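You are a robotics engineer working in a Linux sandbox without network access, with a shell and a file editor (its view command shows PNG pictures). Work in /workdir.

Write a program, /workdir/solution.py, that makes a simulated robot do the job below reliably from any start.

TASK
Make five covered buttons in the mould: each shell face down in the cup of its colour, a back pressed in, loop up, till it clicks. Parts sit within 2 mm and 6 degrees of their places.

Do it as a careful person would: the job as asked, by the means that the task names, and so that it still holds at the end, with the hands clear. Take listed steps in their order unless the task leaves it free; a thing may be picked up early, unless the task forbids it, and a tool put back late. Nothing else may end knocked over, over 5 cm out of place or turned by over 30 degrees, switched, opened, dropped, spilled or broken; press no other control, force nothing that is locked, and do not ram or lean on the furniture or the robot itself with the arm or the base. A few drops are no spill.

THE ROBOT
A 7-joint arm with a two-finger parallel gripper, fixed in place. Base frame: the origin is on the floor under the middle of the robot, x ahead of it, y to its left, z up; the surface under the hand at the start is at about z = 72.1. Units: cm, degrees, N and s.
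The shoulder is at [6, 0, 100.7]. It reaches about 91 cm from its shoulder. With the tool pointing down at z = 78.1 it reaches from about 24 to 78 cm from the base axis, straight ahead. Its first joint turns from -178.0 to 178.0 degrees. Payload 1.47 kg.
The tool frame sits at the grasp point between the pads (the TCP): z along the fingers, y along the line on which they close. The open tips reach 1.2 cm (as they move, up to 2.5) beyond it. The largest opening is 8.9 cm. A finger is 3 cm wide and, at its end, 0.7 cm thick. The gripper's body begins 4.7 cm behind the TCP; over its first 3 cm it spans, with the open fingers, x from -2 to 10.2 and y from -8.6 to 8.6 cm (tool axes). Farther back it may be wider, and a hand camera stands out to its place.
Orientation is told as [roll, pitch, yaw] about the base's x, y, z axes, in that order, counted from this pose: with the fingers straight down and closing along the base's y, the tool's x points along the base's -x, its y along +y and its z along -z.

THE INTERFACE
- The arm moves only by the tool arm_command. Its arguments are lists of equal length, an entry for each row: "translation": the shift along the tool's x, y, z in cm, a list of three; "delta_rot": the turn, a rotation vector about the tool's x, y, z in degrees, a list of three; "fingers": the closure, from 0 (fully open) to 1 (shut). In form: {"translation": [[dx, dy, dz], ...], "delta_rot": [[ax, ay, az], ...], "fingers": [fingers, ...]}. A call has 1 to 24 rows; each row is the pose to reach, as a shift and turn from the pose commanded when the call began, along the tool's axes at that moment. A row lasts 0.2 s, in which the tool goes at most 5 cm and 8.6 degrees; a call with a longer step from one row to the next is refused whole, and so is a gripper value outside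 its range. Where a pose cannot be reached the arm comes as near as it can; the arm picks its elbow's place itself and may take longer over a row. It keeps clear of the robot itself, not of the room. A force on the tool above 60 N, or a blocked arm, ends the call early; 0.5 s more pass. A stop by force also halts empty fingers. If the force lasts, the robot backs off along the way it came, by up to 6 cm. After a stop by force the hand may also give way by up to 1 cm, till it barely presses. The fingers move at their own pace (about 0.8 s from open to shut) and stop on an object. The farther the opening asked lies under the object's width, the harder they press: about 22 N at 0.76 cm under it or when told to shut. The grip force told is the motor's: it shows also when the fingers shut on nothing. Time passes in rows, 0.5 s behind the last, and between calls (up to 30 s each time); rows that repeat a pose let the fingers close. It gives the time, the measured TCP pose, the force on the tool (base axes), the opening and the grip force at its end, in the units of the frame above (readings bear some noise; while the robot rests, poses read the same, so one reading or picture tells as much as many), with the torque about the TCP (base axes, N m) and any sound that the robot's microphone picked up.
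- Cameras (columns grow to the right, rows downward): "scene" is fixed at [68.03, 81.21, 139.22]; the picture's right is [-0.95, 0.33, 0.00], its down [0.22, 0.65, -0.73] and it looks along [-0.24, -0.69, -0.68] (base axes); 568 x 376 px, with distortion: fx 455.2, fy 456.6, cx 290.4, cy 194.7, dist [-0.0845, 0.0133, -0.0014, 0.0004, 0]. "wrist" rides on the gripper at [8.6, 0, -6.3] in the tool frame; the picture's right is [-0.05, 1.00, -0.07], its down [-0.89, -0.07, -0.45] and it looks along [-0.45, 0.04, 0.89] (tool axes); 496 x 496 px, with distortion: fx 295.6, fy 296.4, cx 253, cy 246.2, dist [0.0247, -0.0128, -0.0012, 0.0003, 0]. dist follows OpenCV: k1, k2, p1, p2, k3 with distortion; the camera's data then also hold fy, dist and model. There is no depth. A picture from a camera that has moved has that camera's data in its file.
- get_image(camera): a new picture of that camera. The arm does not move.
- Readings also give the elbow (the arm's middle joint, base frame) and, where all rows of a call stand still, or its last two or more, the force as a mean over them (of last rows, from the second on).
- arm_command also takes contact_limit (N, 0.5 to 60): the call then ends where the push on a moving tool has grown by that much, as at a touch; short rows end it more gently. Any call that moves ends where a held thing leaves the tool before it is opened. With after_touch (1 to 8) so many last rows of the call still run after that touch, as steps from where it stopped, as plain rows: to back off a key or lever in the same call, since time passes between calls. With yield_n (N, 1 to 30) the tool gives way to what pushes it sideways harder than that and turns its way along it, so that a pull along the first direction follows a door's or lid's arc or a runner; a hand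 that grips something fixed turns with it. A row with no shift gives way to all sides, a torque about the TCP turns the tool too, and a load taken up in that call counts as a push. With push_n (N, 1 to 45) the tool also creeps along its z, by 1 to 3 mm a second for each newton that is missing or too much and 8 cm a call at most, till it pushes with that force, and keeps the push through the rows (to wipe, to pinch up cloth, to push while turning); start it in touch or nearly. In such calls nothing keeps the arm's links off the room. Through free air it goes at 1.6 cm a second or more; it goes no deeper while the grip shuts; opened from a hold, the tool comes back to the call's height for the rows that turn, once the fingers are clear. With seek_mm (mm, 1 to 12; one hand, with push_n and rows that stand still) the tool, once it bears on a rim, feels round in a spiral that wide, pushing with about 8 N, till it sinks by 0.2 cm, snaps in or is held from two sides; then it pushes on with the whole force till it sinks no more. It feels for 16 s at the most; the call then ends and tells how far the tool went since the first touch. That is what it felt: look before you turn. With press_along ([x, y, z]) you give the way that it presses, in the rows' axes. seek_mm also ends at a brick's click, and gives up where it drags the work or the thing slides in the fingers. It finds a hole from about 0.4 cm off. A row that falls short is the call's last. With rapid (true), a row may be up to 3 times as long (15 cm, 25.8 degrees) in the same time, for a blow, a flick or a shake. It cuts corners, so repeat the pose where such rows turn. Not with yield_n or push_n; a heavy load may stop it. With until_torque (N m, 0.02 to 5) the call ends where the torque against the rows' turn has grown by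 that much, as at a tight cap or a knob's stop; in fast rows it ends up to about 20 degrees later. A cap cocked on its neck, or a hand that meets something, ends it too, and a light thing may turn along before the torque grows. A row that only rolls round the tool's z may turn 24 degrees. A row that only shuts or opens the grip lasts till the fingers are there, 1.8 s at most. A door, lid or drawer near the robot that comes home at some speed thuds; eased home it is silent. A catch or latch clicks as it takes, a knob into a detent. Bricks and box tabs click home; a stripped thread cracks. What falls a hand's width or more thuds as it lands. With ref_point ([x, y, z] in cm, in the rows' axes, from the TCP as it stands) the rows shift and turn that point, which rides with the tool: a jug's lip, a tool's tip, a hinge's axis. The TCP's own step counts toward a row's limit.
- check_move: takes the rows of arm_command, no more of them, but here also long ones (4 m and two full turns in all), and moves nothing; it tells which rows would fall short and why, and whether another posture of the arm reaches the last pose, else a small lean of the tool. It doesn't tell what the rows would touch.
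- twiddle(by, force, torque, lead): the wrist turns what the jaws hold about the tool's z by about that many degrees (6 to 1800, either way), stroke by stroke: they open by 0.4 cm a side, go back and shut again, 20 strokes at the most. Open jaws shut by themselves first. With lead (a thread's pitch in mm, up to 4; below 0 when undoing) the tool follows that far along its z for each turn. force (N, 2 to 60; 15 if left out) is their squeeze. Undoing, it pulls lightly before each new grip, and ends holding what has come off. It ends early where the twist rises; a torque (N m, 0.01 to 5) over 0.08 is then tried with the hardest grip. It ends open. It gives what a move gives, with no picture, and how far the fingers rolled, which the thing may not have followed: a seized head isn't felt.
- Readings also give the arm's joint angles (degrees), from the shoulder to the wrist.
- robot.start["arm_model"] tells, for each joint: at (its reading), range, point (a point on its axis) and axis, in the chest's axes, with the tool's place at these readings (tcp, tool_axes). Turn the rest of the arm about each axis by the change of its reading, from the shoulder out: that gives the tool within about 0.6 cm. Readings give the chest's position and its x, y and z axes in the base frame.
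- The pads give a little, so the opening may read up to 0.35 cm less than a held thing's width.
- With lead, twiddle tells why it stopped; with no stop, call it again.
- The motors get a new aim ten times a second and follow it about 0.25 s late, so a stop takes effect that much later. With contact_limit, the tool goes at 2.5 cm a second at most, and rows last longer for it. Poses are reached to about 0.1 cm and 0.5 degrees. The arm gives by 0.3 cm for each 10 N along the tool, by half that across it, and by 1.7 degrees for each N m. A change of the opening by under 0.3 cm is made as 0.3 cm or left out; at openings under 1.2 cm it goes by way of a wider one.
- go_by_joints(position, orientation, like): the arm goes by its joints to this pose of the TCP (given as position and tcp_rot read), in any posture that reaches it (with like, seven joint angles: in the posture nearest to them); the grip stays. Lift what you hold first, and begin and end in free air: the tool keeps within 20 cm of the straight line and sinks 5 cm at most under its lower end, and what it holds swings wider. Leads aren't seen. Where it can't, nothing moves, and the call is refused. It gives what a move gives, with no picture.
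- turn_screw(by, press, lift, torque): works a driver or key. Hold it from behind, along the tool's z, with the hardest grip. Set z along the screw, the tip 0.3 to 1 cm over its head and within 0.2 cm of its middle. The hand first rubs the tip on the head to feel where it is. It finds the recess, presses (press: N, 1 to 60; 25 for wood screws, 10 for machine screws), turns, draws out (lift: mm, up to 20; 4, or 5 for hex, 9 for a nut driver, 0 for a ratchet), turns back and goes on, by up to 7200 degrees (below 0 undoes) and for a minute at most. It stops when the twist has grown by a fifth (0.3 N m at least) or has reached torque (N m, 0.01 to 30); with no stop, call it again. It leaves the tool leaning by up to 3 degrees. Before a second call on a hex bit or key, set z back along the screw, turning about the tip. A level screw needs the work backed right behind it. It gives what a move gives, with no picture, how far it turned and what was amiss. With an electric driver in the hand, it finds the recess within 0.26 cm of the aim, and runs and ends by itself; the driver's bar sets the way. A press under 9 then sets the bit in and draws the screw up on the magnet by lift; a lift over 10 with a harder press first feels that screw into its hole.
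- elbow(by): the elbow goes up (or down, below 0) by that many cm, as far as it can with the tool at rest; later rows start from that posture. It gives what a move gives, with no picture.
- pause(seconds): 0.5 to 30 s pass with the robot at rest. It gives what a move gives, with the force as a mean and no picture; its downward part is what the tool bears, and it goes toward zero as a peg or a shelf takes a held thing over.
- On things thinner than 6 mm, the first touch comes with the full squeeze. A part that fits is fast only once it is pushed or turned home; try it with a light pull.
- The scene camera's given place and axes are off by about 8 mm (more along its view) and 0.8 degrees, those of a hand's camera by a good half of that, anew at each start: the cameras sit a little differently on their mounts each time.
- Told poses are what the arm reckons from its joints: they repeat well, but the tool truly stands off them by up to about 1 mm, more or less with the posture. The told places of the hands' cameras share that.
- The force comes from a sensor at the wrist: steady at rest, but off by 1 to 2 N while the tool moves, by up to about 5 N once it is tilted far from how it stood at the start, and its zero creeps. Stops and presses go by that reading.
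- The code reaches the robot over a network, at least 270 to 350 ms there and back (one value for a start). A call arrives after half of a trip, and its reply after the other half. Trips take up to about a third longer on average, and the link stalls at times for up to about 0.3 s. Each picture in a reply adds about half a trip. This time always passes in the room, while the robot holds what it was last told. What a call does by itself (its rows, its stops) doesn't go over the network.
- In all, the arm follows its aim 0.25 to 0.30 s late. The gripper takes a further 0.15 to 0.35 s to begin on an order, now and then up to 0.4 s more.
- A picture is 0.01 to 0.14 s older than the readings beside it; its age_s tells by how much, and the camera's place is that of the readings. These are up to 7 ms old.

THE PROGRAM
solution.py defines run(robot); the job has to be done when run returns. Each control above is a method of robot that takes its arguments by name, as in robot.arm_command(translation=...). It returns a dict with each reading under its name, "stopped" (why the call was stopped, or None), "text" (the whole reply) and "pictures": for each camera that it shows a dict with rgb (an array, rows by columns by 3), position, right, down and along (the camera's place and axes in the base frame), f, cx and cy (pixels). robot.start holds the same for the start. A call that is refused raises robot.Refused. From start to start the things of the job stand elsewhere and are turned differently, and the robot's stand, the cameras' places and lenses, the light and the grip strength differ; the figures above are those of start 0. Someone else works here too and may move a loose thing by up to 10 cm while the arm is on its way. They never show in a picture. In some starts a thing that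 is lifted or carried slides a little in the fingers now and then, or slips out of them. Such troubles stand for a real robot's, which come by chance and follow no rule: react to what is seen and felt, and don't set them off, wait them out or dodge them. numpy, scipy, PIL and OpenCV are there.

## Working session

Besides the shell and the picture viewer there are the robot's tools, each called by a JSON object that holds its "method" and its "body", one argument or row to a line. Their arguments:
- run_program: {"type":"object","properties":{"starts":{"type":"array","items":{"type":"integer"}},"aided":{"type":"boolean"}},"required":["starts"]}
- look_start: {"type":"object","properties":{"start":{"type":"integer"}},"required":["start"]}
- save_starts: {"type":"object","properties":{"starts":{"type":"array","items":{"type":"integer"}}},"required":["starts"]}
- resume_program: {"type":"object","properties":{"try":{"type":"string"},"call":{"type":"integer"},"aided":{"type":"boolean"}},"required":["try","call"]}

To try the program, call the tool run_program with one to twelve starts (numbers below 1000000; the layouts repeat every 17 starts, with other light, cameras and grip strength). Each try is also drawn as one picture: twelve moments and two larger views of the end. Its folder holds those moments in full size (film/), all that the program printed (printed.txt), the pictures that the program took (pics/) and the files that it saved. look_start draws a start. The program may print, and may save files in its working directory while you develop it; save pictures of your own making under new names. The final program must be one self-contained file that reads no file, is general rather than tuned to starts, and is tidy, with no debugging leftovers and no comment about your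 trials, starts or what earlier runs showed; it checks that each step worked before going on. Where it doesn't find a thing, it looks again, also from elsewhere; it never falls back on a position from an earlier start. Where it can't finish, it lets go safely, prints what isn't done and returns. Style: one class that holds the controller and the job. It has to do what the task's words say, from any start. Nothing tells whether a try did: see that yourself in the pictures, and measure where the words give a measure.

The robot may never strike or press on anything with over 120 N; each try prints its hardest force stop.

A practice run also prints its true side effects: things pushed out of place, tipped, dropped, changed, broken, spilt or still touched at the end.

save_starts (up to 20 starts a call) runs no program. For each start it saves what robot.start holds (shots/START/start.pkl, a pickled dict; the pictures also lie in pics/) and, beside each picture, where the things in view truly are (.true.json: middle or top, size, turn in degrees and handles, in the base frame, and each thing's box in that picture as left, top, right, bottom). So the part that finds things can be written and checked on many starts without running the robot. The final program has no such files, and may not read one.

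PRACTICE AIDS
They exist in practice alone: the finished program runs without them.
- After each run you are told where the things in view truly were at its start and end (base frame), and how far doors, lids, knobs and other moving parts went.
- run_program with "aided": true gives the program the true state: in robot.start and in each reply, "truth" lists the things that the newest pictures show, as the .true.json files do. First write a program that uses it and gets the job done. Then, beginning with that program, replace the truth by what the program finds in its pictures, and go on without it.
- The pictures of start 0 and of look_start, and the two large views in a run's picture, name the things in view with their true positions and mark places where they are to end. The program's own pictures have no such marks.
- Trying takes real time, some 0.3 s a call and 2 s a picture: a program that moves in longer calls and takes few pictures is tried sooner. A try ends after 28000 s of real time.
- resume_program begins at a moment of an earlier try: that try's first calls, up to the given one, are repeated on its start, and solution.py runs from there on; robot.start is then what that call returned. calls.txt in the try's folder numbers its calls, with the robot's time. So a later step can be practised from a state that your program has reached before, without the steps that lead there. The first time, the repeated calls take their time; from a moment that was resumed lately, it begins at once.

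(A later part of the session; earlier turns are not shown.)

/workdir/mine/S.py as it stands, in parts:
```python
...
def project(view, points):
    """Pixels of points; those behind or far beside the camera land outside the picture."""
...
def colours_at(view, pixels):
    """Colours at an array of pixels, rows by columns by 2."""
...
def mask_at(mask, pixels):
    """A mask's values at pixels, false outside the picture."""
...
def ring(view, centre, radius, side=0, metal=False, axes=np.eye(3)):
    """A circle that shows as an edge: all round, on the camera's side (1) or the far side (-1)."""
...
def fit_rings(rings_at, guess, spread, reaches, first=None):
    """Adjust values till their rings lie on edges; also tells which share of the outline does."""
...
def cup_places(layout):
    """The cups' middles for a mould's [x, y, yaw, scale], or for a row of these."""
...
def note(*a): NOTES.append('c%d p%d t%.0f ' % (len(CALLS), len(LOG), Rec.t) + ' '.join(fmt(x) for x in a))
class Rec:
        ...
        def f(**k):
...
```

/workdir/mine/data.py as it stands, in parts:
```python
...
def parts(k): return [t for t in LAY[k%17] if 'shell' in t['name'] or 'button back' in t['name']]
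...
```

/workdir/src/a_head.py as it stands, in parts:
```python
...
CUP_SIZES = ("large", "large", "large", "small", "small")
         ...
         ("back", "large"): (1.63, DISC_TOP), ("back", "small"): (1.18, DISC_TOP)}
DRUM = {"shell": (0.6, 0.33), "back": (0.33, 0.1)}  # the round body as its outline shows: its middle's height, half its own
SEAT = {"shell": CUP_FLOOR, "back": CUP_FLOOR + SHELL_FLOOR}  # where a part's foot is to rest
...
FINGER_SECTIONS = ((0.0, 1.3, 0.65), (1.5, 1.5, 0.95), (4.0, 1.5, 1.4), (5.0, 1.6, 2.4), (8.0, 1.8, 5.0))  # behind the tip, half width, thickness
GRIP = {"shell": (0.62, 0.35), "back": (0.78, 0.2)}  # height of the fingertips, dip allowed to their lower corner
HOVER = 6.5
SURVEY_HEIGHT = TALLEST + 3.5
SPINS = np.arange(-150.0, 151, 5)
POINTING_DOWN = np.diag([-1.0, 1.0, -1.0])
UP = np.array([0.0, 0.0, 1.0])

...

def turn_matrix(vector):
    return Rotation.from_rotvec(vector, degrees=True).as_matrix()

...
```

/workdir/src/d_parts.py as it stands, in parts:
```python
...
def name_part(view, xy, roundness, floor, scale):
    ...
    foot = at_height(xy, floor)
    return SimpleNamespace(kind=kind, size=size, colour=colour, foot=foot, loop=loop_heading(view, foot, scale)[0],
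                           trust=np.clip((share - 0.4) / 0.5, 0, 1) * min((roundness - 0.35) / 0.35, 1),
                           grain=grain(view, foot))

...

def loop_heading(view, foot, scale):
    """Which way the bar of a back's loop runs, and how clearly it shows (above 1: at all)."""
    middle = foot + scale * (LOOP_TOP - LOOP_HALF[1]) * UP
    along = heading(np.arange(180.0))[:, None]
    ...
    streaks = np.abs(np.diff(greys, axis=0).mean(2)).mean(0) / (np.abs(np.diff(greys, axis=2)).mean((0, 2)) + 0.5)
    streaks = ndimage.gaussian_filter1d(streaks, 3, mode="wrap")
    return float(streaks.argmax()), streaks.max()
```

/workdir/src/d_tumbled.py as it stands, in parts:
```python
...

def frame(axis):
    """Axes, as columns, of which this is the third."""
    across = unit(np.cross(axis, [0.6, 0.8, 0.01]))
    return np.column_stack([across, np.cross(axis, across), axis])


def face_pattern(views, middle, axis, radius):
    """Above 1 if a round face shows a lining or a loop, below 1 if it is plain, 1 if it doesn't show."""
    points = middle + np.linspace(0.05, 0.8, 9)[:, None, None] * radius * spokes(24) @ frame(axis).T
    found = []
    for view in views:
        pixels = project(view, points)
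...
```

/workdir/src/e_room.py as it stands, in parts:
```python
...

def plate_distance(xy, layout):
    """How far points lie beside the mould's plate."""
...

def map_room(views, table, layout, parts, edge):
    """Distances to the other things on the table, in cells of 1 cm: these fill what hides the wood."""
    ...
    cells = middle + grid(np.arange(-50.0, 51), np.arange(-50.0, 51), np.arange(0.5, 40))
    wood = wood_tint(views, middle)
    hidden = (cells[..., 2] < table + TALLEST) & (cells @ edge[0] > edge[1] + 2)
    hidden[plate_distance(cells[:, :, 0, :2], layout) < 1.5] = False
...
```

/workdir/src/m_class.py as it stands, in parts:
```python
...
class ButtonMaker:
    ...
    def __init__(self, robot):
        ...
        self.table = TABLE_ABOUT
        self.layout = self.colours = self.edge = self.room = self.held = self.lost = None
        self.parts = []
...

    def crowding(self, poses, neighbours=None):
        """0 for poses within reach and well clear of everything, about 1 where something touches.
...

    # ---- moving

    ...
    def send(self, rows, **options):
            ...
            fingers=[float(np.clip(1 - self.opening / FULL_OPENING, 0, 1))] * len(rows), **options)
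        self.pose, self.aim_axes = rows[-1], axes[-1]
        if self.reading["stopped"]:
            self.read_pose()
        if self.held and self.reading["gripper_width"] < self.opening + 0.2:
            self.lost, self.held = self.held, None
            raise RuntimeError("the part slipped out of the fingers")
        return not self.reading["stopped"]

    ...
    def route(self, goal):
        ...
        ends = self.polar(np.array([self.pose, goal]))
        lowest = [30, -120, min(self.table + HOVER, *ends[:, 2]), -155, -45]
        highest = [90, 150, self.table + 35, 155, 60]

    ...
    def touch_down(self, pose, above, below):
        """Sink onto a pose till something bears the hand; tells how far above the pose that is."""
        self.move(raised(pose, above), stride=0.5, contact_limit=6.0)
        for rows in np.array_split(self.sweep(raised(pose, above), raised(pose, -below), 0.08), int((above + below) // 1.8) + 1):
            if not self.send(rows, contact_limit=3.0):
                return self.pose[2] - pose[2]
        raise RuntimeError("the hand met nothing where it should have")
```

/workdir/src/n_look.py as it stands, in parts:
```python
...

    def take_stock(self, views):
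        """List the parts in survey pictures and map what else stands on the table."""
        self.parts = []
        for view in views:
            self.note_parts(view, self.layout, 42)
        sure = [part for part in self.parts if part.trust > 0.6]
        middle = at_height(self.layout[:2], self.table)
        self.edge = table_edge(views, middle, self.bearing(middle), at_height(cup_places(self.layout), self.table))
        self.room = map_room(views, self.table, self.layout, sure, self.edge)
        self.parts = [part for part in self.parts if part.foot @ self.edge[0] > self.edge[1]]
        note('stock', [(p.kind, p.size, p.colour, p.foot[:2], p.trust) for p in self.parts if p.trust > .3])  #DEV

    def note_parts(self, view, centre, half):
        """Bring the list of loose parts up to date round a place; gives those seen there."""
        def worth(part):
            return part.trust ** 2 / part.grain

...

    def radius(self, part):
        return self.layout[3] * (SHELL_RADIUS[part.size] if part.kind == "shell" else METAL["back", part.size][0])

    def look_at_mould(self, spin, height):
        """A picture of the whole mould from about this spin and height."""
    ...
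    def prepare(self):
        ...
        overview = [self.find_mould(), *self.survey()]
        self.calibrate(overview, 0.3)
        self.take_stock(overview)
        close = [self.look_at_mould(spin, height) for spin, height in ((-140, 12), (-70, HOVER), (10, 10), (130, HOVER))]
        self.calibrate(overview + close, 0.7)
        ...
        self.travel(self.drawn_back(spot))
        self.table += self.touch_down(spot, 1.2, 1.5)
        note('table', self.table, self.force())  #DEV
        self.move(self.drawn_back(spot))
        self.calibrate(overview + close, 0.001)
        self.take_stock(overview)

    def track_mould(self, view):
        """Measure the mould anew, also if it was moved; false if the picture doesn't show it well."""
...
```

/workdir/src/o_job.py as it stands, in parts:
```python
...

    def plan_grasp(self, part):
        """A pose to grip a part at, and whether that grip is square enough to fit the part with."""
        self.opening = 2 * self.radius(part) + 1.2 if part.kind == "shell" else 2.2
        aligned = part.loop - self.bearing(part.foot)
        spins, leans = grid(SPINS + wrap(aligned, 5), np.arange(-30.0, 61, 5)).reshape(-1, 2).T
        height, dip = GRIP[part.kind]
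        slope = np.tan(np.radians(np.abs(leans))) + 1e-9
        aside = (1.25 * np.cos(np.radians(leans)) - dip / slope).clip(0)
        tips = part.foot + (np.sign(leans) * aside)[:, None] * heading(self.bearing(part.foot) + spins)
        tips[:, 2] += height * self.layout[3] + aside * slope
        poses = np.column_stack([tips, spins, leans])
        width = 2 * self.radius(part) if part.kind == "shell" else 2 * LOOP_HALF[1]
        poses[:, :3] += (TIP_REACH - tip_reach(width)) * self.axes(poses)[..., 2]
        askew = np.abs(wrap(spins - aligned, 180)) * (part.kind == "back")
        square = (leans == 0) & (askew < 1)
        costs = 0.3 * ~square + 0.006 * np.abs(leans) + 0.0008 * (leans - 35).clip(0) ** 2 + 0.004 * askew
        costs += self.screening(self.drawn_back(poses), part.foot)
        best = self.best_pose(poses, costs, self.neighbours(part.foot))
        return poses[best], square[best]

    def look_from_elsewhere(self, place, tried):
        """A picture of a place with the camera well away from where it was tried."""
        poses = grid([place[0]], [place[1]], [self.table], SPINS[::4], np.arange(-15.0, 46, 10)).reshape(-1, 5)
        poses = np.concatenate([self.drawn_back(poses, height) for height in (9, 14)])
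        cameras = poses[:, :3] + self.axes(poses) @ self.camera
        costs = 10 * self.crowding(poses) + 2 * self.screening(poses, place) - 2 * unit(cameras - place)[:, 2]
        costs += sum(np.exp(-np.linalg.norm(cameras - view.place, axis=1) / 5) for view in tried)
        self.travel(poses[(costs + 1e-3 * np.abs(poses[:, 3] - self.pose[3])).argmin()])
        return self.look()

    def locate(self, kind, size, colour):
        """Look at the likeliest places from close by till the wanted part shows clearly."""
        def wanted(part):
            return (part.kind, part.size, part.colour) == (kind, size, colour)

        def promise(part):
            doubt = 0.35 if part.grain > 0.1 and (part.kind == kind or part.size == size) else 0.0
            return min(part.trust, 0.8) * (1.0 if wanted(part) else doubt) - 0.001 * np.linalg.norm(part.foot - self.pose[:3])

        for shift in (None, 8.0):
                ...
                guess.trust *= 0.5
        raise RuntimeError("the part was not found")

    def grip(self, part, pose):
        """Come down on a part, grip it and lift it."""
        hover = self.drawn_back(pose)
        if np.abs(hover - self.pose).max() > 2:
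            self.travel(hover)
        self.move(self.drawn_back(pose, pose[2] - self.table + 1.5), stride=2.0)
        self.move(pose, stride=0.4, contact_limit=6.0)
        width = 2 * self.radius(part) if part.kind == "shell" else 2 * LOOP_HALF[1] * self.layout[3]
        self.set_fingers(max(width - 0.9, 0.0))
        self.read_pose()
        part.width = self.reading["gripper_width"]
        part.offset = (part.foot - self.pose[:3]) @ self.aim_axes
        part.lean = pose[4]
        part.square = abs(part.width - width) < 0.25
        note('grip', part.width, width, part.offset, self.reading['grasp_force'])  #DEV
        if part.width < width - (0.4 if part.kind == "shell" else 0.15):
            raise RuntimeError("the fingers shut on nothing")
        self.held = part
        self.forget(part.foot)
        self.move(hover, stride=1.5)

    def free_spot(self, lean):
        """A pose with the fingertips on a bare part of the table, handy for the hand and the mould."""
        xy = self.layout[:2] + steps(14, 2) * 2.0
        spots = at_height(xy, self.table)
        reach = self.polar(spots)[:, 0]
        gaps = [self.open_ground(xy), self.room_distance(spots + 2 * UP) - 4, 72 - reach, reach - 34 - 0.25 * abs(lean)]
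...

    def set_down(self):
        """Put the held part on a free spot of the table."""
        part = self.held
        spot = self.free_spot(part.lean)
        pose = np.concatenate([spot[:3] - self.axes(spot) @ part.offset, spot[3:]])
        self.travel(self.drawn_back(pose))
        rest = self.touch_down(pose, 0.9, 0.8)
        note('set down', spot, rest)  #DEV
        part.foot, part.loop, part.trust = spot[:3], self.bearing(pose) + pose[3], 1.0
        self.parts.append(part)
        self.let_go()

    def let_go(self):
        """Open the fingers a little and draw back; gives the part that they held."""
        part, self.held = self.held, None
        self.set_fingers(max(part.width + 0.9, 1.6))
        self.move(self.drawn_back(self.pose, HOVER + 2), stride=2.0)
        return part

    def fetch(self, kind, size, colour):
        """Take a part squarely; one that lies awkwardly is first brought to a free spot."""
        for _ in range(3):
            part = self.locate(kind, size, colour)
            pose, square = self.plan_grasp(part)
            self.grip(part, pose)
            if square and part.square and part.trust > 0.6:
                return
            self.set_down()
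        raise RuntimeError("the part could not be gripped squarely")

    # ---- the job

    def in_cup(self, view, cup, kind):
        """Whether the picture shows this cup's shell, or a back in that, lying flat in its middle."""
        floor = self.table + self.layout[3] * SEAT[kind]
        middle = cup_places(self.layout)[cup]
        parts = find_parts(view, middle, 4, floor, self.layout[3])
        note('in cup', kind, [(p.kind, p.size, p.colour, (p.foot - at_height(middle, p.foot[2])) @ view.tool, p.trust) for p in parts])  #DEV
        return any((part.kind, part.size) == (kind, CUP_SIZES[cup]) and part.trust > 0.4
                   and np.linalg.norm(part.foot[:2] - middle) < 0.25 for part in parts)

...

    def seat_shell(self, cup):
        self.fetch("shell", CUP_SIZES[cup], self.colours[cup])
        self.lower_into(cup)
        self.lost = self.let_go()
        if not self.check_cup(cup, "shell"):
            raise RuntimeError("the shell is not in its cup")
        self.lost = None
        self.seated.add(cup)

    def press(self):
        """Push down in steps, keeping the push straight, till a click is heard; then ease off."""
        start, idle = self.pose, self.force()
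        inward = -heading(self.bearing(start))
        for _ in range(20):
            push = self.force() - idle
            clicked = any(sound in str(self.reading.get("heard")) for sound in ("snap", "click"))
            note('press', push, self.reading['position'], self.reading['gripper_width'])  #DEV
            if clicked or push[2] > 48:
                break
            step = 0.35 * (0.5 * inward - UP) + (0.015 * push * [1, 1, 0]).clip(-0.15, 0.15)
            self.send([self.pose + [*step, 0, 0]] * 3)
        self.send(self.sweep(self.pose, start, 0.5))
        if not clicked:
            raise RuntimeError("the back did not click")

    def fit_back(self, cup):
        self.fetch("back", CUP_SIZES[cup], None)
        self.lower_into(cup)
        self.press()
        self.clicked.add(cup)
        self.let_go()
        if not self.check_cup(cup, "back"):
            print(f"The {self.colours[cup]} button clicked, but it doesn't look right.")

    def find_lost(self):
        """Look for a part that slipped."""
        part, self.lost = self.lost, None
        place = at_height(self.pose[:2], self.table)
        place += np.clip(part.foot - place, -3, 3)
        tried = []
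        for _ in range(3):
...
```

{"method": "run_program", "body": {
  "starts": [11],
  "aided": true
}}

```text
start 11: the program ran to its end; ended at 415 s after 171 calls; force stops 0; side effects: none; picture: runs/015_start11/film.png
truly, at the start (base frame, cm): red button shell middle [34.2, 55.7, 72.1], turned 118.0 degrees; green button shell middle [42.5, 18.2, 72.1], turned 0.0 degrees; blue button shell middle [51.8, 48.5, 72.1], turned 43.0 degrees; yellow button shell middle [50.7, 5.5, 72.1], turned -26.0 degrees; pink button shell middle [48.2, 38.8, 72.1], turned 58.0 degrees; large button back middle [48.0, 18.6, 72.3], turned 103.0 degrees; large button back middle [59.5, 0.0, 72.3], turned 10.0 degrees; large button back middle [70.0, 0.4, 72.3], turned -106.0 degrees; small button back middle [62.5, 7.8, 72.3], turned 78.0 degrees; small button back middle [65.9, 10.4, 72.3], turned -116.0 degrees; button mould middle [56.5, 23.7, 72.7], turned -65.0 degrees
truly, at the end (base frame, cm): red button shell middle [34.2, 55.7, 72.1], turned 118.0 degrees; green button shell middle [42.5, 18.2, 72.1], turned 0.0 degrees; blue button shell middle [51.8, 48.5, 72.1], turned 43.0 degrees; pink button shell middle [48.2, 38.8, 72.1], turned 58.0 degrees; large button back middle [48.0, 18.6, 72.3], turned 103.0 degrees; large button back middle [59.5, 0.0, 72.3], turned 10.0 degrees; large button back middle [70.0, 0.4, 72.3], turned -106.0 degrees; small button back middle [62.5, 7.8, 72.3], turned 78.0 degrees; small button back middle [65.9, 10.4, 72.3], turned -116.0 degrees; button mould middle [56.5, 23.7, 72.7], turned -65.0 degrees; lint roller middle [66.1, 36.2, 82.4], turned 137.0 degrees; grey button shell middle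 [34.1, 36.4, 72.1], turned -176.0 degrees; small green basket middle [89.5, 7.4, 74.5], turned 119.0 degrees
```

```bash
cd /workdir && grep -v ' best \| track \| stock \| step [1-6]\| up ' runs/015_start11/notes.txt | cut -c1-330 | tail -n +7
```

```text
c51 p16 t114 step 7 [-0.29 0.70 27.19] [24.34 63.76 73.87] None
c52 p16 t117 push 0 [0.47 1.91 50.84] [-0.40 -0.70 1.60] [24.32 63.77 73.90] [0.10 2.50 -106.50]  | stops so far: 1 | stopped in row 9: the arm was blocked (hand on something outside); the commanded pose is now the measured one
c53 p16 t118 back [-0.20 0.00 1.00] [24.32 63.81 73.85] None
c66 p16 t143 step 7 [-0.08 1.18 27.52] [24.36 63.83 73.88] None
c67 p16 t149 push 1 [0.96 3.21 51.20] [-0.60 -0.10 0.40] [24.33 63.75 73.91] [0.00 2.10 -106.10] so far: 2 | stopped in row 22: the arm was blocked (hand on something outside); the commanded pose is now the measured one
c68 p16 t150 back [0.20 -1.00 1.70] [24.43 63.91 73.85] None
c81 p16 t175 step 7 [0.08 1.11 27.68] [24.32 63.69 73.87] None
c82 p16 t178 push 2 [0.00 1.50 27.70] [-0.20 1.60 28.10] [24.32 63.68 73.87] [0.00 1.10 -105.80] , 1.0]] | stops so far: 2
c83 p16 t180 back [0.10 -0.10 0.40] [24.33 63.73 73.85] None
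c96 p16 t205 step 7 [0.35 0.96 27.03] [24.39 63.82 73.89] None
c97 p16 t207 push 3 [-2.56 -11.14 49.07] [-3.00 -11.40 50.30] [24.38 63.85 73.87] [0.10 0.60 -105.80] , 1.0]] | stops so far: 2
c98 p16 t210 back [0.40 0.00 0.10] [24.39 63.86 73.87] None
c111 p16 t235 step 7 [0.41 0.81 27.49] [24.40 63.77 73.87] None
c112 p16 t240 push 4 [-1.89 -8.76 43.73] [-2.30 -9.50 45.50] [24.39 63.77 73.85] [0.30 0.90 -106.40] , 1.0]] | stops so far: 2
c113 p16 t242 back [-2.20 -9.80 16.60] [24.43 63.85 73.84] None
c115 p16 t246 spot [22.39 53.85 71.47]
c116 p16 t251 lean [22.39 53.85 72.97 -145.00 -35.00] 0.00 [49.00 20.00 22.60 126.90 65.30 15.40 79.70]
c121 p16 t270 touch -35 0.81
c123 p16 t272 lean [22.39 53.85 72.97 -145.00 -40.00] 0.51 [42.80 21.10 28.00 126.60 79.10 16.20 63.80]
c128 p16 t290 touch -40 0.89
c130 p16 t293 lean [22.39 53.85 72.97 -145.00 -45.00] 2.15 [38.30 22.00 31.00 126.60 90.80 18.50 51.00]
c135 p16 t311 touch -45 1.02
c137 p16 t313 lean [22.39 53.85 72.97 -145.00 -50.00] 4.95 [35.20 23.20 31.80 127.10 99.90 22.80 39.80]
c141 p16 t329 touch -50 1.48
c143 p16 t334 lean [22.39 53.85 72.97 -110.00 60.00] 0.00 [99.10 65.00 -12.30 55.80 -34.00 100.30 133.40]
c148 p16 t352 touch 60 1.12
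c150 p16 t355 lean [22.39 53.85 72.97 -105.00 65.00] 0.62 [102.20 64.60 -13.70 60.20 -37.90 98.40 132.80]
c155 p16 t373 touch 65 1.20
c157 p16 t376 lean [22.39 53.85 72.97 -100.00 70.00] 2.52 [105.10 64.70 -15.20 64.30 -41.80 96.90 133.10]
c161 p16 t392 touch 70 1.33
c163 p16 t395 lean [22.39 53.85 72.97 -100.00 75.00] 5.70 [106.40 68.60 -16.70 60.80 -43.00 99.80 132.50]
c167 p16 t408 touch 75 2.32
c171 p17 t414 cpu 15.58
```

```bash
cd /workdir && cp -r src mine/src_before_recovery && python3 - <<'E'
import sys; sys.path.insert(0,'mine'); from ed import *
sub('a_head.py','''GRIP = {"shell": (0.62, 0.35), "back": (0.78, 0.2)}  # height of the fingertips, dip allowed to their lower corner
''','''FINGER_HALF = 1.4
RIM_GRIP, LOOP_GRIP = 0.48, 0.87  # how far the fingertips reach down past the top of what they hold
''','''SPINS = np.arange(-150.0, 151, 5)
''','''SPINS = np.arange(-150.0, 151, 5)
LEANS = np.arange(-45.0, 71, 5)
''','''def turn_matrix(''','''def frame(axis):
    """Axes, as columns, of which this is the third."""
    across = unit(np.cross(axis, np.eye(3)[np.abs(axis).argmin()]))
    return np.column_stack([across, np.cross(axis, across), axis])


def tilt(axis):
    return np.degrees(np.arctan2(np.hypot(axis[0], axis[1]), axis[2]))


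def turn_matrix(''')
s=open('src/a_head.py').read().rstrip('\n')+'''


def lean_cost(lean):
    return 0.003 * np.abs(lean) + 0.0004 * (lean - 35).clip(0) ** 2 + 0.001 * (lean + 30).clip(None, 0) ** 2


def righting_costs(slant):
    """The cost of each lean for setting down a part that the hand holds at this slant."""
    left = np.abs(wrap(np.asarray(slant)[..., None] - LEANS))
    return lean_cost(LEANS) + 0.025 * left + 0.001 * (left - 45).clip(0) ** 2


'''
open('src/a_head.py','w').write(s)
sub('d_parts.py','foot=foot, loop=loop_heading(view, foot, scale)[0],\n','foot=foot, axis=UP, astray=False,\n                           loop=loop_streaks(view, foot, UP, scale).argmax(), grain=grain(view, foot),\n',''' / 0.35, 1),
                           grain=grain(view, foot))''',' / 0.35, 1))',
'''def loop_heading(view, foot, scale):
    """Which way the bar of a back's loop runs, and how clearly it shows (above 1: at all)."""
    middle = foot + scale * (LOOP_TOP - LOOP_HALF[1]) * UP''','''def loop_streaks(view, foot, axis, scale):
    """For each heading in whole degrees, how clearly the bar of a back's loop runs that way."""
    middle = foot + scale * (LOOP_TOP - LOOP_HALF[1]) * axis''','''    streaks = ndimage.gaussian_filter1d(streaks, 3, mode="wrap")
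    return float(streaks.argmax()), streaks.max()''','''    return ndimage.gaussian_filter1d(streaks, 3, mode="wrap")''')
cut('d_tumbled.py','def frame(',None,'''def face_pattern(views, part, scale, middle, axis):
    """Above 1 if this face of a part shows its lining or loop, below 1 if it is plain, 1 if it is out of sight."""
    radius, plain = (0.9, 0.68) if part.kind == "shell" else (0.6, 0.4)
    points = middle + np.linspace(0.05, radius, 9)[:, None, None] * scale * body_radius(part) * spokes(24) @ frame(axis).T
    found = []
    for view in views:
        pixels = project(view, points)
        if unit(view.place - middle) @ axis > 0.35 and mask_at(view.open, pixels).all():
            levels = np.log(colours_at(view, pixels) + 10).reshape(-1, 3)
            found.append(np.percentile(np.linalg.norm(levels - np.median(levels, axis=0), axis=1), 95) / plain)
    return np.mean(found or [1.0])


def outline_drum(views, part, scale, pose):
    """Refine a rough pose: gives the middle, the axis from the foot up and which share of the outline fits."""
    def rings_at(x):
        found = []
        for view, slant in zip(views, slants):
            facing = axes @ turn_matrix([*x[3:], 0]) * ([1, 1, 1] if slant > 0 else [1, -1, -1])
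            found += [ring(view, x[:3] - side * scale * DRUM[part.kind][1] * facing[:, 2], scale * body_radius(part),
                           side, axes=facing) for side in (-1, 1)]
            if part.kind == "shell" and slant > 0.5:
                found += 2 * [ring(view, x[:3], scale * (METAL["shell", part.size][0] + 0.03), -int(slant < 0.85), True, facing)]
        return found

    axes = frame(max(pose[3:], -pose[3:], key=lambda axis: face_pattern(views, part, scale, pose[:3], axis)))
    slants = [unit(view.place - pose[:3]) @ axes[:, 2] for view in views]
    x, share = fit_rings(rings_at, [*pose[:3], 0.0, 0.0], [0.3, 0.3, 0.3, 17.0, 17.0], (0.2, 0.12, 0.18))
    return x[:3], axes @ turn_matrix([*x[3:], 0])[:, 2], share


''')
cut('m_class.py','    def crowding(','    # ---- moving','''    def low_things(self, xy, parts):
        """How far points lie beside the plate, the cups, what is in them and these parts; and the tops of them all."""
        scale, cups = self.layout[3], cup_places(self.layout)
        posts = [(cups[cup], CUP_RADIUS[size], CUP_TOP) for cup, size in enumerate(CUP_SIZES)]
        posts += [(cups[cup], SHELL_RADIUS[CUP_SIZES[cup]], CUP_FLOOR + SHELL_TOP) for cup in self.seated]
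        posts += [(cups[cup], LOOP_HALF[0], SEAT["back"] + LOOP_TOP) for cup in self.clicked]
        posts += [(part.foot[:2], body_radius(part), BODY_TOP[part.kind]) for part in parts]
        posts += [(part.foot[:2], LOOP_HALF[0], LOOP_TOP) for part in parts if part.kind == "back"]
        sides = [(np.linalg.norm(xy - place, axis=-1) - scale * radius).clip(0) for place, radius, _ in posts]
        tops = [top for _, _, top in posts]
        return np.stack([plate_distance(xy, self.layout), *sides], -1), self.table + scale * np.array([PLATE_TOP, *tops])

    def crowding(self, poses, neighbours=None):
        """0 for poses within reach and well clear of everything, about 1 where something touches.

        The low things on the table, mould and parts, count only if these parts are given."""
        balls = self.hand_balls()
        hand = poses[..., None, :3] + balls[:, :3] @ np.swapaxes(self.axes(poses), -1, -2)
        wrist, elbow = self.wrist_and_elbow(poses)
        arm = wrist[..., None, :] + (elbow - wrist)[..., None, :] * np.linspace(0, 0.6, 4)[:, None]
        centres, radii = np.concatenate([hand, arm], -2), np.concatenate([balls[:, 3], [7.5, 6.5, 6.0, 6.0]])
        cost = (1 - (self.room_distance(centres) - radii).min(-1) / 3.0).clip(0) ** 2
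        span = np.linalg.norm(wrist - self.shoulder, axis=-1)
        cost += 3 * (span - (self.upper_arm + self.forearm - 1.6)).clip(0) + (21 - span).clip(0)
        cost += 4 * (1 - self.wrist_bend(poses, wrist, elbow) / 0.3).clip(0) ** 2
        if neighbours is not None:
            sides, tops = self.low_things(hand[..., :2], neighbours)
            gaps = np.hypot(sides, (hand[..., 2:] - tops).clip(0)).min(-1) - balls[:, 3]
            cost += 0.5 * (1 - gaps.min(-1) / 0.6).clip(0) ** 2
        return cost

''')
sub('a_head.py','DRUM = {','BODY_TOP = {"shell": SHELL_TOP, "back": DISC_TOP}\nDRUM = {')
sub('m_class.py','''        self.pose, self.aim_axes = rows[-1], axes[-1]
        if self.reading["stopped"]:''','''        self.pose, self.aim_axes = rows[-1], axes[-1]
        if self.reading["stopped"]:''','''            self.lost, self.held = self.held, None
''','''            self.lost, self.held = self.held, None
            self.lost.foot = at_height(self.pose[:2] + (rows[0] - self.pose)[:2].clip(-3, 3), self.table)
''','-155, -45]','-155, LEANS[0]]','155, 60]','155, LEANS[-1]]',
'''        """Sink onto a pose till something bears the hand; tells how far above the pose that is."""''','''        """Sink onto a pose till something bears the hand; tells how far above the pose it ends."""''',
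'''            if not self.send(rows, contact_limit=3.0):
                return self.pose[2] - pose[2]
        raise RuntimeError("the hand met nothing where it should have")''','''            if not self.send(rows, contact_limit=3.0):
                break
        return self.pose[2] - pose[2]''')
cut('n_look.py','    def take_stock(','    def note_parts','''    def take_stock(self, views):
        """List the parts in survey pictures."""
        self.parts = []
        for view in views:
            self.note_parts(view, self.layout, 42)
        self.parts = [part for part in self.parts if part.foot @ self.edge[0] > self.edge[1]]
        note('stock', [(p.kind, p.size, p.colour, p.foot[:2], p.trust) for p in self.parts if p.trust > .3])  #DEV

    def map_table(self, views):
        """Find the table's edge, the parts and what else stands on it."""
        middle = at_height(self.layout[:2], self.table)
        self.edge = table_edge(views, middle, self.bearing(middle), at_height(cup_places(self.layout), self.table))
        self.take_stock(views)
        self.room = map_room(views, self.table, self.layout, [part for part in self.parts if part.trust > 0.6], self.edge)

''')
cut('n_look.py','    def radius(','    def look_at_mould','')
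sub('n_look.py','''        self.calibrate(overview, 0.3)
        self.take_stock(overview)''','''        self.calibrate(overview, 0.3)
        self.map_table(overview)''','''0.001)
        self.take_stock(overview)''','''0.001)
        self.map_table(overview)''','''        self.table += self.touch_down(spot, 1.2, 1.5)
        note('table', self.table, self.force())  #DEV
        self.move(self.drawn_back(spot))
''','''        self.table += self.touch_down(spot, 1.2, 1.5)
        touched = self.reading["stopped"]
        note('table', self.table, self.force())  #DEV
        self.move(self.drawn_back(spot))
        if not touched:
            raise RuntimeError("the table was not felt")
''')
cut('o_job.py','    def plan_grasp(','    def look_from_elsewhere','''    def plan_grasp(self, part):
        """A pose to grip a part at, by its loop or across its rim, and whether it then sits square in the hand."""
        scale, neighbours = self.layout[3], self.neighbours(part.foot)
        by_loop = part.kind == "back" and tilt(part.axis) < (32 if part.foot[2] > self.table + CUP_FLOOR else 18)
        if by_loop:
            part.width, self.opening = 2 * scale * LOOP_HALF[1], 2.2
            handle, depth, aligned = part.foot + scale * LOOP_TOP * part.axis, scale * LOOP_GRIP, part.loop
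            floor = part.foot[2] + scale * (DISC_TOP + body_radius(part) * np.hypot(*part.axis[:2]))
        else:
            part.width = 2 * scale * body_radius(part)
            self.opening = part.width + 1.2
            handle = part.foot + scale * BODY_TOP[part.kind] * (1 + part.axis[2]) / 2 * part.axis
            depth, aligned = scale * RIM_GRIP + 0.3 * part.astray, np.degrees(np.arctan2(part.axis[1], part.axis[0]))
            floor = self.table + 0.12
        aligned -= self.bearing(handle)
        choices = grid(*handle[:, None], SPINS + wrap(aligned, 5), LEANS, [0.0, -0.4, 0.4, -0.8, 0.8]).reshape(-1, 6)
        poses, (spins, leans, shifts) = choices[:, :5], choices[:, 3:].T
        axes = self.axes(poses)
        poses[:, :3] += shifts[:, None] * axes[..., 0] + depth * axes[..., 2]

        across = np.outer([-1, 1], [part.width / 2 + 0.1, self.opening / 2, self.opening / 2 + 0.65]).ravel()
        corners = grid(np.linspace(-FINGER_HALF, FINGER_HALF, 5), across, [0.0, -1.5]).reshape(-1, 3)
        corners = poses[:, None, :3] + corners @ np.swapaxes(axes, 1, 2)
        sides, tops = self.low_things(corners[..., :2], neighbours)
        lifts = (np.where(sides < 0.1, tops, 0).max(-1).clip(floor) + 0.12 - corners[..., 2]).max(1).clip(0)
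        holds = np.minimum(depth + lifts * axes[:, 2, 2], FINGER_HALF - np.abs(shifts + lifts * axes[:, 2, 0]))
        poses[:, :3] += lifts[:, None] * UP + (TIP_REACH - tip_reach(part.width)) * axes[..., 2]

        upward = part.axis @ axes
        askew = np.abs(wrap(spins - aligned, 180)) * by_loop
        square = (leans == 0) & (shifts == 0) & (lifts == 0) & (askew < 1)
        costs = 0.3 * ~square + 0.004 * askew + 0.05 * np.abs(shifts) + 5 * (0.55 - holds).clip(0) ** 2
        costs += (1 if by_loop else 10) * upward[:, 1] ** 2 + self.screening(self.drawn_back(poses), part.foot)
        costs += lean_cost(leans) + righting_costs(np.degrees(np.arctan2(upward[:, 0], -upward[:, 2]))).min(1)
        best = self.best_pose(poses, costs, neighbours)
        note('plan', by_loop, poses[best], 'shift', shifts[best], 'lift', lifts[best], 'hold', holds[best], square[best])  #DEV
        return poses[best], square[best]

''')
cut('o_job.py','    def grip(','    def free_spot','''    def grip(self, part, pose):
        """Come down on a part, grip it and lift it; true if it is as wide as it should be."""
        hover, opening = self.drawn_back(pose), self.opening
        if np.abs(hover - self.pose).max() > 2:
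            self.travel(hover)
        if abs(self.reading["gripper_width"] - opening) > 0.5:
            self.set_fingers(opening)
        self.move(self.drawn_back(pose, pose[2] - self.table + 2.2), stride=2.0)
        if not self.send(self.sweep(self.pose, pose, 0.4), contact_limit=6.0):
            if self.pose[2] > pose[2] + 0.4:
                raise RuntimeError("the fingers met something")
            self.move(raised(self.pose, 0.1))
        self.set_fingers(max(part.width - 0.9, 0.0))
        self.read_pose()
        excess = self.reading["gripper_width"] - part.width
        note('grip', self.reading["gripper_width"], part.width, (part.foot - self.pose[:3]) @ self.aim_axes, self.reading['grasp_force'])  #DEV
        if not -min(0.4, 0.4 * part.width) < excess < 1.2:
            self.set_fingers(opening)
            raise RuntimeError("the fingers missed the part")
        part.offset, part.upward = (part.foot - self.pose[:3]) @ self.aim_axes, part.axis @ self.aim_axes
        self.held = part
        self.forget(part.foot)
        self.move(self.drawn_back(pose, HOVER + 2 * part.astray), stride=1.5)
        return abs(excess) < 0.25

''')
cut('o_job.py','    def set_down(','    # ---- the job','''    def set_down(self):
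        """Put the held part on a free spot of the table, as nearly upright as the hand can turn it."""
        part = self.held
        spot = self.free_spot(LEANS[righting_costs(np.degrees(np.arctan2(part.upward[0], -part.upward[2]))).argmin()])
        axes = self.axes(spot)
        upward = axes @ part.upward
        pose = np.concatenate([spot[:3] - axes @ part.offset, spot[3:]])
        pose[2] += self.layout[3] * (body_radius(part) * np.hypot(*upward[:2]) - BODY_TOP[part.kind] * min(upward[2], 0))
        pose[2] = max(pose[2], self.table + FINGER_HALF * abs(axes[2, 0]))
        self.travel(self.drawn_back(pose, HOVER + 2 * part.astray))
        self.move(raised(pose, 2.5), stride=2.0)
        rest = self.touch_down(pose, 0.9, 0.8)
        note('set down', spot, rest, tilt(upward))  #DEV
        part.foot, part.loop, part.trust = spot[:3], self.bearing(pose) + pose[3], 1.0
        self.let_go()

    def let_go(self):
        """Open the fingers a little and draw back; the part counts as lost till it is accounted for."""
        self.lost, self.held = self.held, None
        self.set_fingers(max(self.reading["gripper_width"] + 0.9, 1.6))
        self.move(self.drawn_back(self.pose, HOVER + 2), stride=2.0)

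    def fetch(self, kind, cup):
        """Take a part for a cup squarely; one that lies awkwardly is first brought to a free spot."""
        for last in (False, False, True):
            part = self.locate(self.part_for(kind, cup))
            pose, square = self.plan_grasp(part)
            if self.grip(part, pose) and square and part.trust > 0.6:
                return
            self.set_down()
            if not last:
                self.parts.append(part)
                self.lost = None
        raise RuntimeError("the part could not be gripped squarely")

    # ---- a part that went astray

    def sight(self, part, views, place, half):
        """Poses round a place in which the pictures show a lost part, the likeliest first."""
        def chance(poses):
            free = np.linalg.norm(poses[:, None, :2] - taken, axis=-1).min(1) > 2.7
            distance = np.linalg.norm(poses[:, :3] - place, axis=1) / half
            return free * (1 - 0.25 * distance.clip(0, 1)) * (0.85 + 0.15 * np.abs(poses[:, 5]))

        scale, cups = self.layout[3], cup_places(self.layout)
        taken = np.array([self.shoulder[:2], *cups[list(self.seated if part.kind == "shell" else self.clicked)],
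                          *(other.foot[:2] for other in self.parts if other.trust > 0.6)])
        line = np.arange(-half, half, 0.5)
        poses = grid(place[0] + line, place[1] + line, self.table + np.arange(0.4, 4, 0.5), [0], [0], [1]).reshape(-1, 6)
        beside, height = plate_distance(poses[:, :2], self.layout), poses[:, 2] - self.table
        poses = poses[((beside < 1) | (height < 2.2)) & ((beside > 0) | (height > PLATE_TOP)) & (self.polar(poses)[:, 0] < 88)
                      & (poses[:, :3] @ self.edge[0] > self.edge[1]) & (self.room_distance(poses[:, :3]) > 0)]
        places = off_the_wood(views, self.wood, poses[chance(poses) > 0, :3])
        found = []
        for pose, score in spot_drums(views, part, scale, places, chance, self.random) if len(places) else ():
            middle, axis, share = outline_drum(views, part, scale, pose)
            trust = share * min(score / 0.85, 1) * (chance(np.append(middle, axis)[None])[0] > 0)
            if axis[2] < 0 and plate_distance(middle[:2], self.layout) == 0:
                trust *= 0.5 if np.linalg.norm(cups - middle[:2], axis=1).min() < 0.8 and part.kind == "shell" else 0.85
            found.append(SimpleNamespace(foot=middle - scale * DRUM[part.kind][0] * axis, axis=axis, trust=trust))
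        found.sort(key=lambda one: -one.trust)
        note('sight', len(places), [(f.foot - [0, 0, self.table], tilt(f.axis), f.trust) for f in found[:3]])  #DEV
        return found

    def examine(self, part, place):
        """Look at a place from four sides; gives the likeliest pose of a lost part near it, if any."""
        views = []
        for _ in range(4):
            views.append(self.look_from_elsewhere(at_height(place[:2], self.table), views))
        for found in self.sight(part, views, place, 20):
            found.loop = sum(loop_streaks(view, found.foot, found.axis, self.layout[3]) for view in views).argmax()
            return found
        return None

    def find_fallen(self, part, place):
        """Tell how a lost part lies near a place; a doubtful sight has to be repeated."""
        first = found = self.examine(part, place)
        if first and first.trust < 0.62:
            found = self.examine(part, first.foot)
        if not found or found.trust < (0.48 if np.linalg.norm(found.foot - first.foot) < 0.6 else 0.62):
            return False
        vars(part).update(vars(found), astray=True)
        return True

    def search_table(self, part):
        """Look for a lost part all over the table, and closely at what might be it."""
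        visited = []
        for guess in self.sight(part, self.survey(self.random.uniform(-8, 8)), at_height(self.layout[:2], self.table), 45):
            if len(visited) < 4 and all(np.linalg.norm(guess.foot - place) > 6 for place in visited):
                visited.append(guess.foot)
                if self.find_fallen(part, guess.foot):
                    return True
        return False

    def retrieve(self):
        """Find the lost part and, unless it fell into its cup, get it to stand upright in the open."""
        part = self.lost
        for _ in range(5):
            if not self.find_fallen(part, part.foot) and not self.search_table(part):
                break
            flat = tilt(part.axis) < 8
            if flat and abs(part.foot[2] - self.table) < 0.4 and self.open_ground(part.foot[None, :2])[0] > 2.5:
                part.foot, part.axis, part.astray = at_height(part.foot[:2], self.table), UP, False
                self.forget(part.foot)
                self.parts.append(part)
                break
            if flat and part.kind == "shell":
                cup = self.colours.index(part.colour)
                if np.linalg.norm(cup_places(self.layout)[cup] - part.foot[:2]) < 0.4 and self.check_cup(cup, "shell"):
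                    self.seated.add(cup)
                    break
            self.grip(part, self.plan_grasp(part)[0])
            self.set_down()
        self.lost = None

''')
sub('o_job.py','''    def locate(self, kind, size, colour):
        """Look at the likeliest places from close by till the wanted part shows clearly."""
        def wanted(part):
            return (part.kind, part.size, part.colour) == (kind, size, colour)
''','''    def part_for(self, kind, cup):
        """The shell or a back that a cup needs, as if it lay there."""
        return SimpleNamespace(kind=kind, size=CUP_SIZES[cup], colour=self.colours[cup] if kind == "shell" else None,
                               foot=at_height(cup_places(self.layout)[cup], self.table), grain=0.1)

    def locate(self, need):
        """Look at the likeliest places from close by till such a part shows clearly."""
        def wanted(part):
            return (part.kind, part.size, part.colour) == (need.kind, need.size, need.colour)
''','(part.kind == kind or part.size == size)','(part.kind == need.kind or part.size == need.size)',
'''        raise RuntimeError("the part was not found")''','''        self.lost = need
        raise RuntimeError("the part was not found upright on the table")''')
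cut('o_job.py','    def seat_shell(',None,'''    def seat_shell(self, cup):
        self.fetch("shell", cup)
        self.lower_into(cup)
        self.held.foot = self.part_for("shell", cup).foot
        self.let_go()
        if not self.check_cup(cup, "shell"):
            raise RuntimeError("the shell is not in its cup")
        self.lost = None
        self.seated.add(cup)

    def press(self):
        """Push ever harder, keeping the push straight, till a click is heard; then ease off."""
        def clicked():
            return any(sound in str(self.reading.get("heard")) for sound in ("snap", "click"))

        start, idle = self.pose, self.force()
        step = 0.35 * (-0.5 * heading(self.bearing(start)) - UP)  # the arm gives outward as it is pushed up
        push, count = np.zeros(3), 0
        while not clicked() and push[2] < 24 and count < 9:
            self.send([self.pose + [*step + (0.015 * push * [1, 1, 0]).clip(-0.15, 0.15), 0, 0]] * 3)
            push, count = self.force() - idle, count + 1
            note('press', push, self.reading['position'], self.reading['gripper_width'])  #DEV
        for force in (35, 42, 50):  # these ease within the call, or the arm would count as blocked
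            if not clicked() and push[2] >= 24 and not (force > 35 and self.reading["stopped"]):
                more = np.append(step, [0, 0]) * (count - 0.3) * (force / push[2] - 1)
                self.send([self.pose + more * share for share in (0.3, 0.6, 0.85, 1, 1, 1, 1, 0.7, 0.35, 0, 0)])
                note('surge', force, self.reading['stopped'])  #DEV
        done = clicked()
        self.send(self.sweep(self.pose, start, 0.5))
        if not done and not clicked():
            raise RuntimeError("the back did not click")

    def fit_back(self, cup):
        self.fetch("back", cup)
        self.lower_into(cup)
        self.press()
        self.clicked.add(cup)
        self.held = None
        self.let_go()

    def clear_cup(self, cup):
        """See whether a cup holds its shell, and take away a part that lies askew on it."""
        if not self.check_cup(cup, "shell"):
            for part in (self.part_for("back", cup), self.part_for("shell", cup)):
                if part.kind == "shell":
                    self.seated.discard(cup)
                found = self.examine(part, part.foot)
                if found and found.trust > 0.5 and np.linalg.norm((found.foot - part.foot)[:2]) < 3:
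                    self.lost = part
                    return self.retrieve()
        else:
            self.seated.add(cup)

    def come_up(self):
        """Rise from wherever the hand is, and put down what it still holds."""
        self.read_pose()
        self.move(self.drawn_back(self.pose, max(HOVER, self.pose[2] - self.table)))
        if self.held:
            self.set_down()

    def attempt(self, *stages):
        """Run stages till one fails; true if none did."""
        try:
            for stage in stages:
                stage()
        except (RuntimeError, self.robot.Refused) as trouble:
            print(f"Trouble: {trouble}")
            note('TROUBLE', str(trouble), self.reading['stopped'])  #DEV
            return False
        return True

    def advance(self, cup, failures):
        """Do the next step for a cup, after tidying up what earlier ones left."""
        if self.held or self.pose[2] < self.table + HOVER:
            self.come_up()
        if self.lost:
            self.retrieve()
        if failures and failures % 3 == 0:
            self.clear_cup(cup)
        note('STEP', cup, cup in self.seated)  #DEV
        (self.fit_back if cup in self.seated else self.seat_shell)(cup)

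    def make_buttons(self):
        """Seat the shells, then fit the backs; a step that fails is tried again."""
        failures = np.zeros(len(CUP_SIZES), int)
        while waiting := [cup for cup in range(len(CUP_SIZES)) if cup not in self.clicked and failures[cup] < 8]:
            cup = min(waiting, key=lambda cup: (failures[cup] // 4, cup in self.seated))
            failures[cup] += not self.attempt(lambda: self.advance(cup, failures[cup]))

    def abandon(self):
        """Lower the held part right where it is, and let it go."""
        self.read_pose()
        self.send(self.sweep(self.pose, self.drawn_back(self.pose, 0.0), 2.0), contact_limit=4.0)
        self.let_go()

    def inspect(self):
        """Look the buttons over, and end with the hand well above the mould."""
        view = self.regain_mould()
        for cup in sorted(self.clicked):
            if not self.in_cup(view, cup, "back") and not self.check_cup(cup, "back"):
                print(f"The {self.colours[cup]} button clicked, but its back doesn't show in place.")
        self.look_at_mould(self.pose[3], 16)

    def work(self):
        if any(self.attempt(self.prepare) for _ in range(3)):
            self.make_buttons()
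            if not self.attempt(self.come_up) and self.held:
                self.attempt(self.abandon)
            self.attempt(self.inspect)
        for colour in PAINT:
            if colour not in [self.colours[cup] for cup in self.clicked]:
                print(f"Not done: the {colour} button.")


def run(robot):
    ButtonMaker(robot).work()
''')
sub('e_room.py','''def plate_distance(''','''def off_the_wood(views, wood, points):
    """Those of these points that most pictures show against something other than the table."""
    seen = sum(mask_at(view.open, project(view, points)).astype(int) for view in views)
    bare = sum(mask_at(bare_table(view, wood), project(view, points)).astype(int) for view in views)
    return points[(seen > 1) & (bare < seen / 2)]


def plate_distance(''','def map_room(views, table, layout, parts, edge):','def map_room(views, table, layout, parts, edge, wood):','''    wood = wood_tint(views, middle)
''','')
sub('n_look.py','''        self.take_stock(views)
        self.room = map_room(views, self.table, self.layout, [part for part in self.parts if part.trust > 0.6], self.edge)''','''        self.wood = wood_tint(views, middle)
        self.take_stock(views)
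        sure = [part for part in self.parts if part.trust > 0.6]
        self.room = map_room(views, self.table, self.layout, sure, self.edge, self.wood)''')
sub('m_class.py','self.edge = self.room','self.edge = self.wood = self.room')
E
sed -n '/def in_cup/,/def seat_shell/p' src/o_job.py
```

```text
    def in_cup(self, view, cup, kind):
        """Whether the picture shows this cup's shell, or a back in that, lying flat in its middle."""
        floor = self.table + self.layout[3] * SEAT[kind]
        middle = cup_places(self.layout)[cup]
        parts = find_parts(view, middle, 4, floor, self.layout[3])
        note('in cup', kind, [(p.kind, p.size, p.colour, (p.foot - at_height(middle, p.foot[2])) @ view.tool, p.trust) for p in parts])  #DEV
        return any((part.kind, part.size) == (kind, CUP_SIZES[cup]) and part.trust > 0.4
                   and np.linalg.norm(part.foot[:2] - middle) < 0.25 for part in parts)

    def check_cup(self, cup, kind):
        """Whether a part of this kind is home in a cup, seen from here or else from other sides."""
        tried = []
        for again in range(3):
            place = at_height(cup_places(self.layout)[cup], self.table + CUP_TOP)
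            tried.append(self.look_from_elsewhere(place, tried) if again else self.look())
            if self.in_cup(tried[-1] if self.track_mould(tried[-1]) else self.regain_mould(), cup, kind):
                return True
        return False

    def lower_into(self, cup):
        """Bring the held part over a cup, measure the cup from there and lower the part till it rests."""
        def poses():
            foot = at_height(cup_places(self.layout)[cup], self.table + SEAT[self.held.kind] * self.layout[3])
            poses = np.array([[*foot, spin, 0.0] for spin in (self.pose[3], *SPINS)])
            poses[:, :3] -= self.axes(poses) @ self.held.offset
            return poses

        for _ in range(4):
            self.travel(self.drawn_back(poses()[self.best_pose(poses(), 0.0)]))
            if not self.track_mould(self.look()):
                self.regain_mould()
            elif np.linalg.norm(poses()[0, :2] - self.pose[:2]) < 1.0:
                rest = self.touch_down(poses()[0], 1.1, 0.6)
                note(self.held.kind, 'rest', rest)  #DEV
                if rest > 0.42:
                    raise RuntimeError("the part came to rest too high")
                return
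        raise RuntimeError("the cup could not be measured")

    def seat_shell(self, cup):
```

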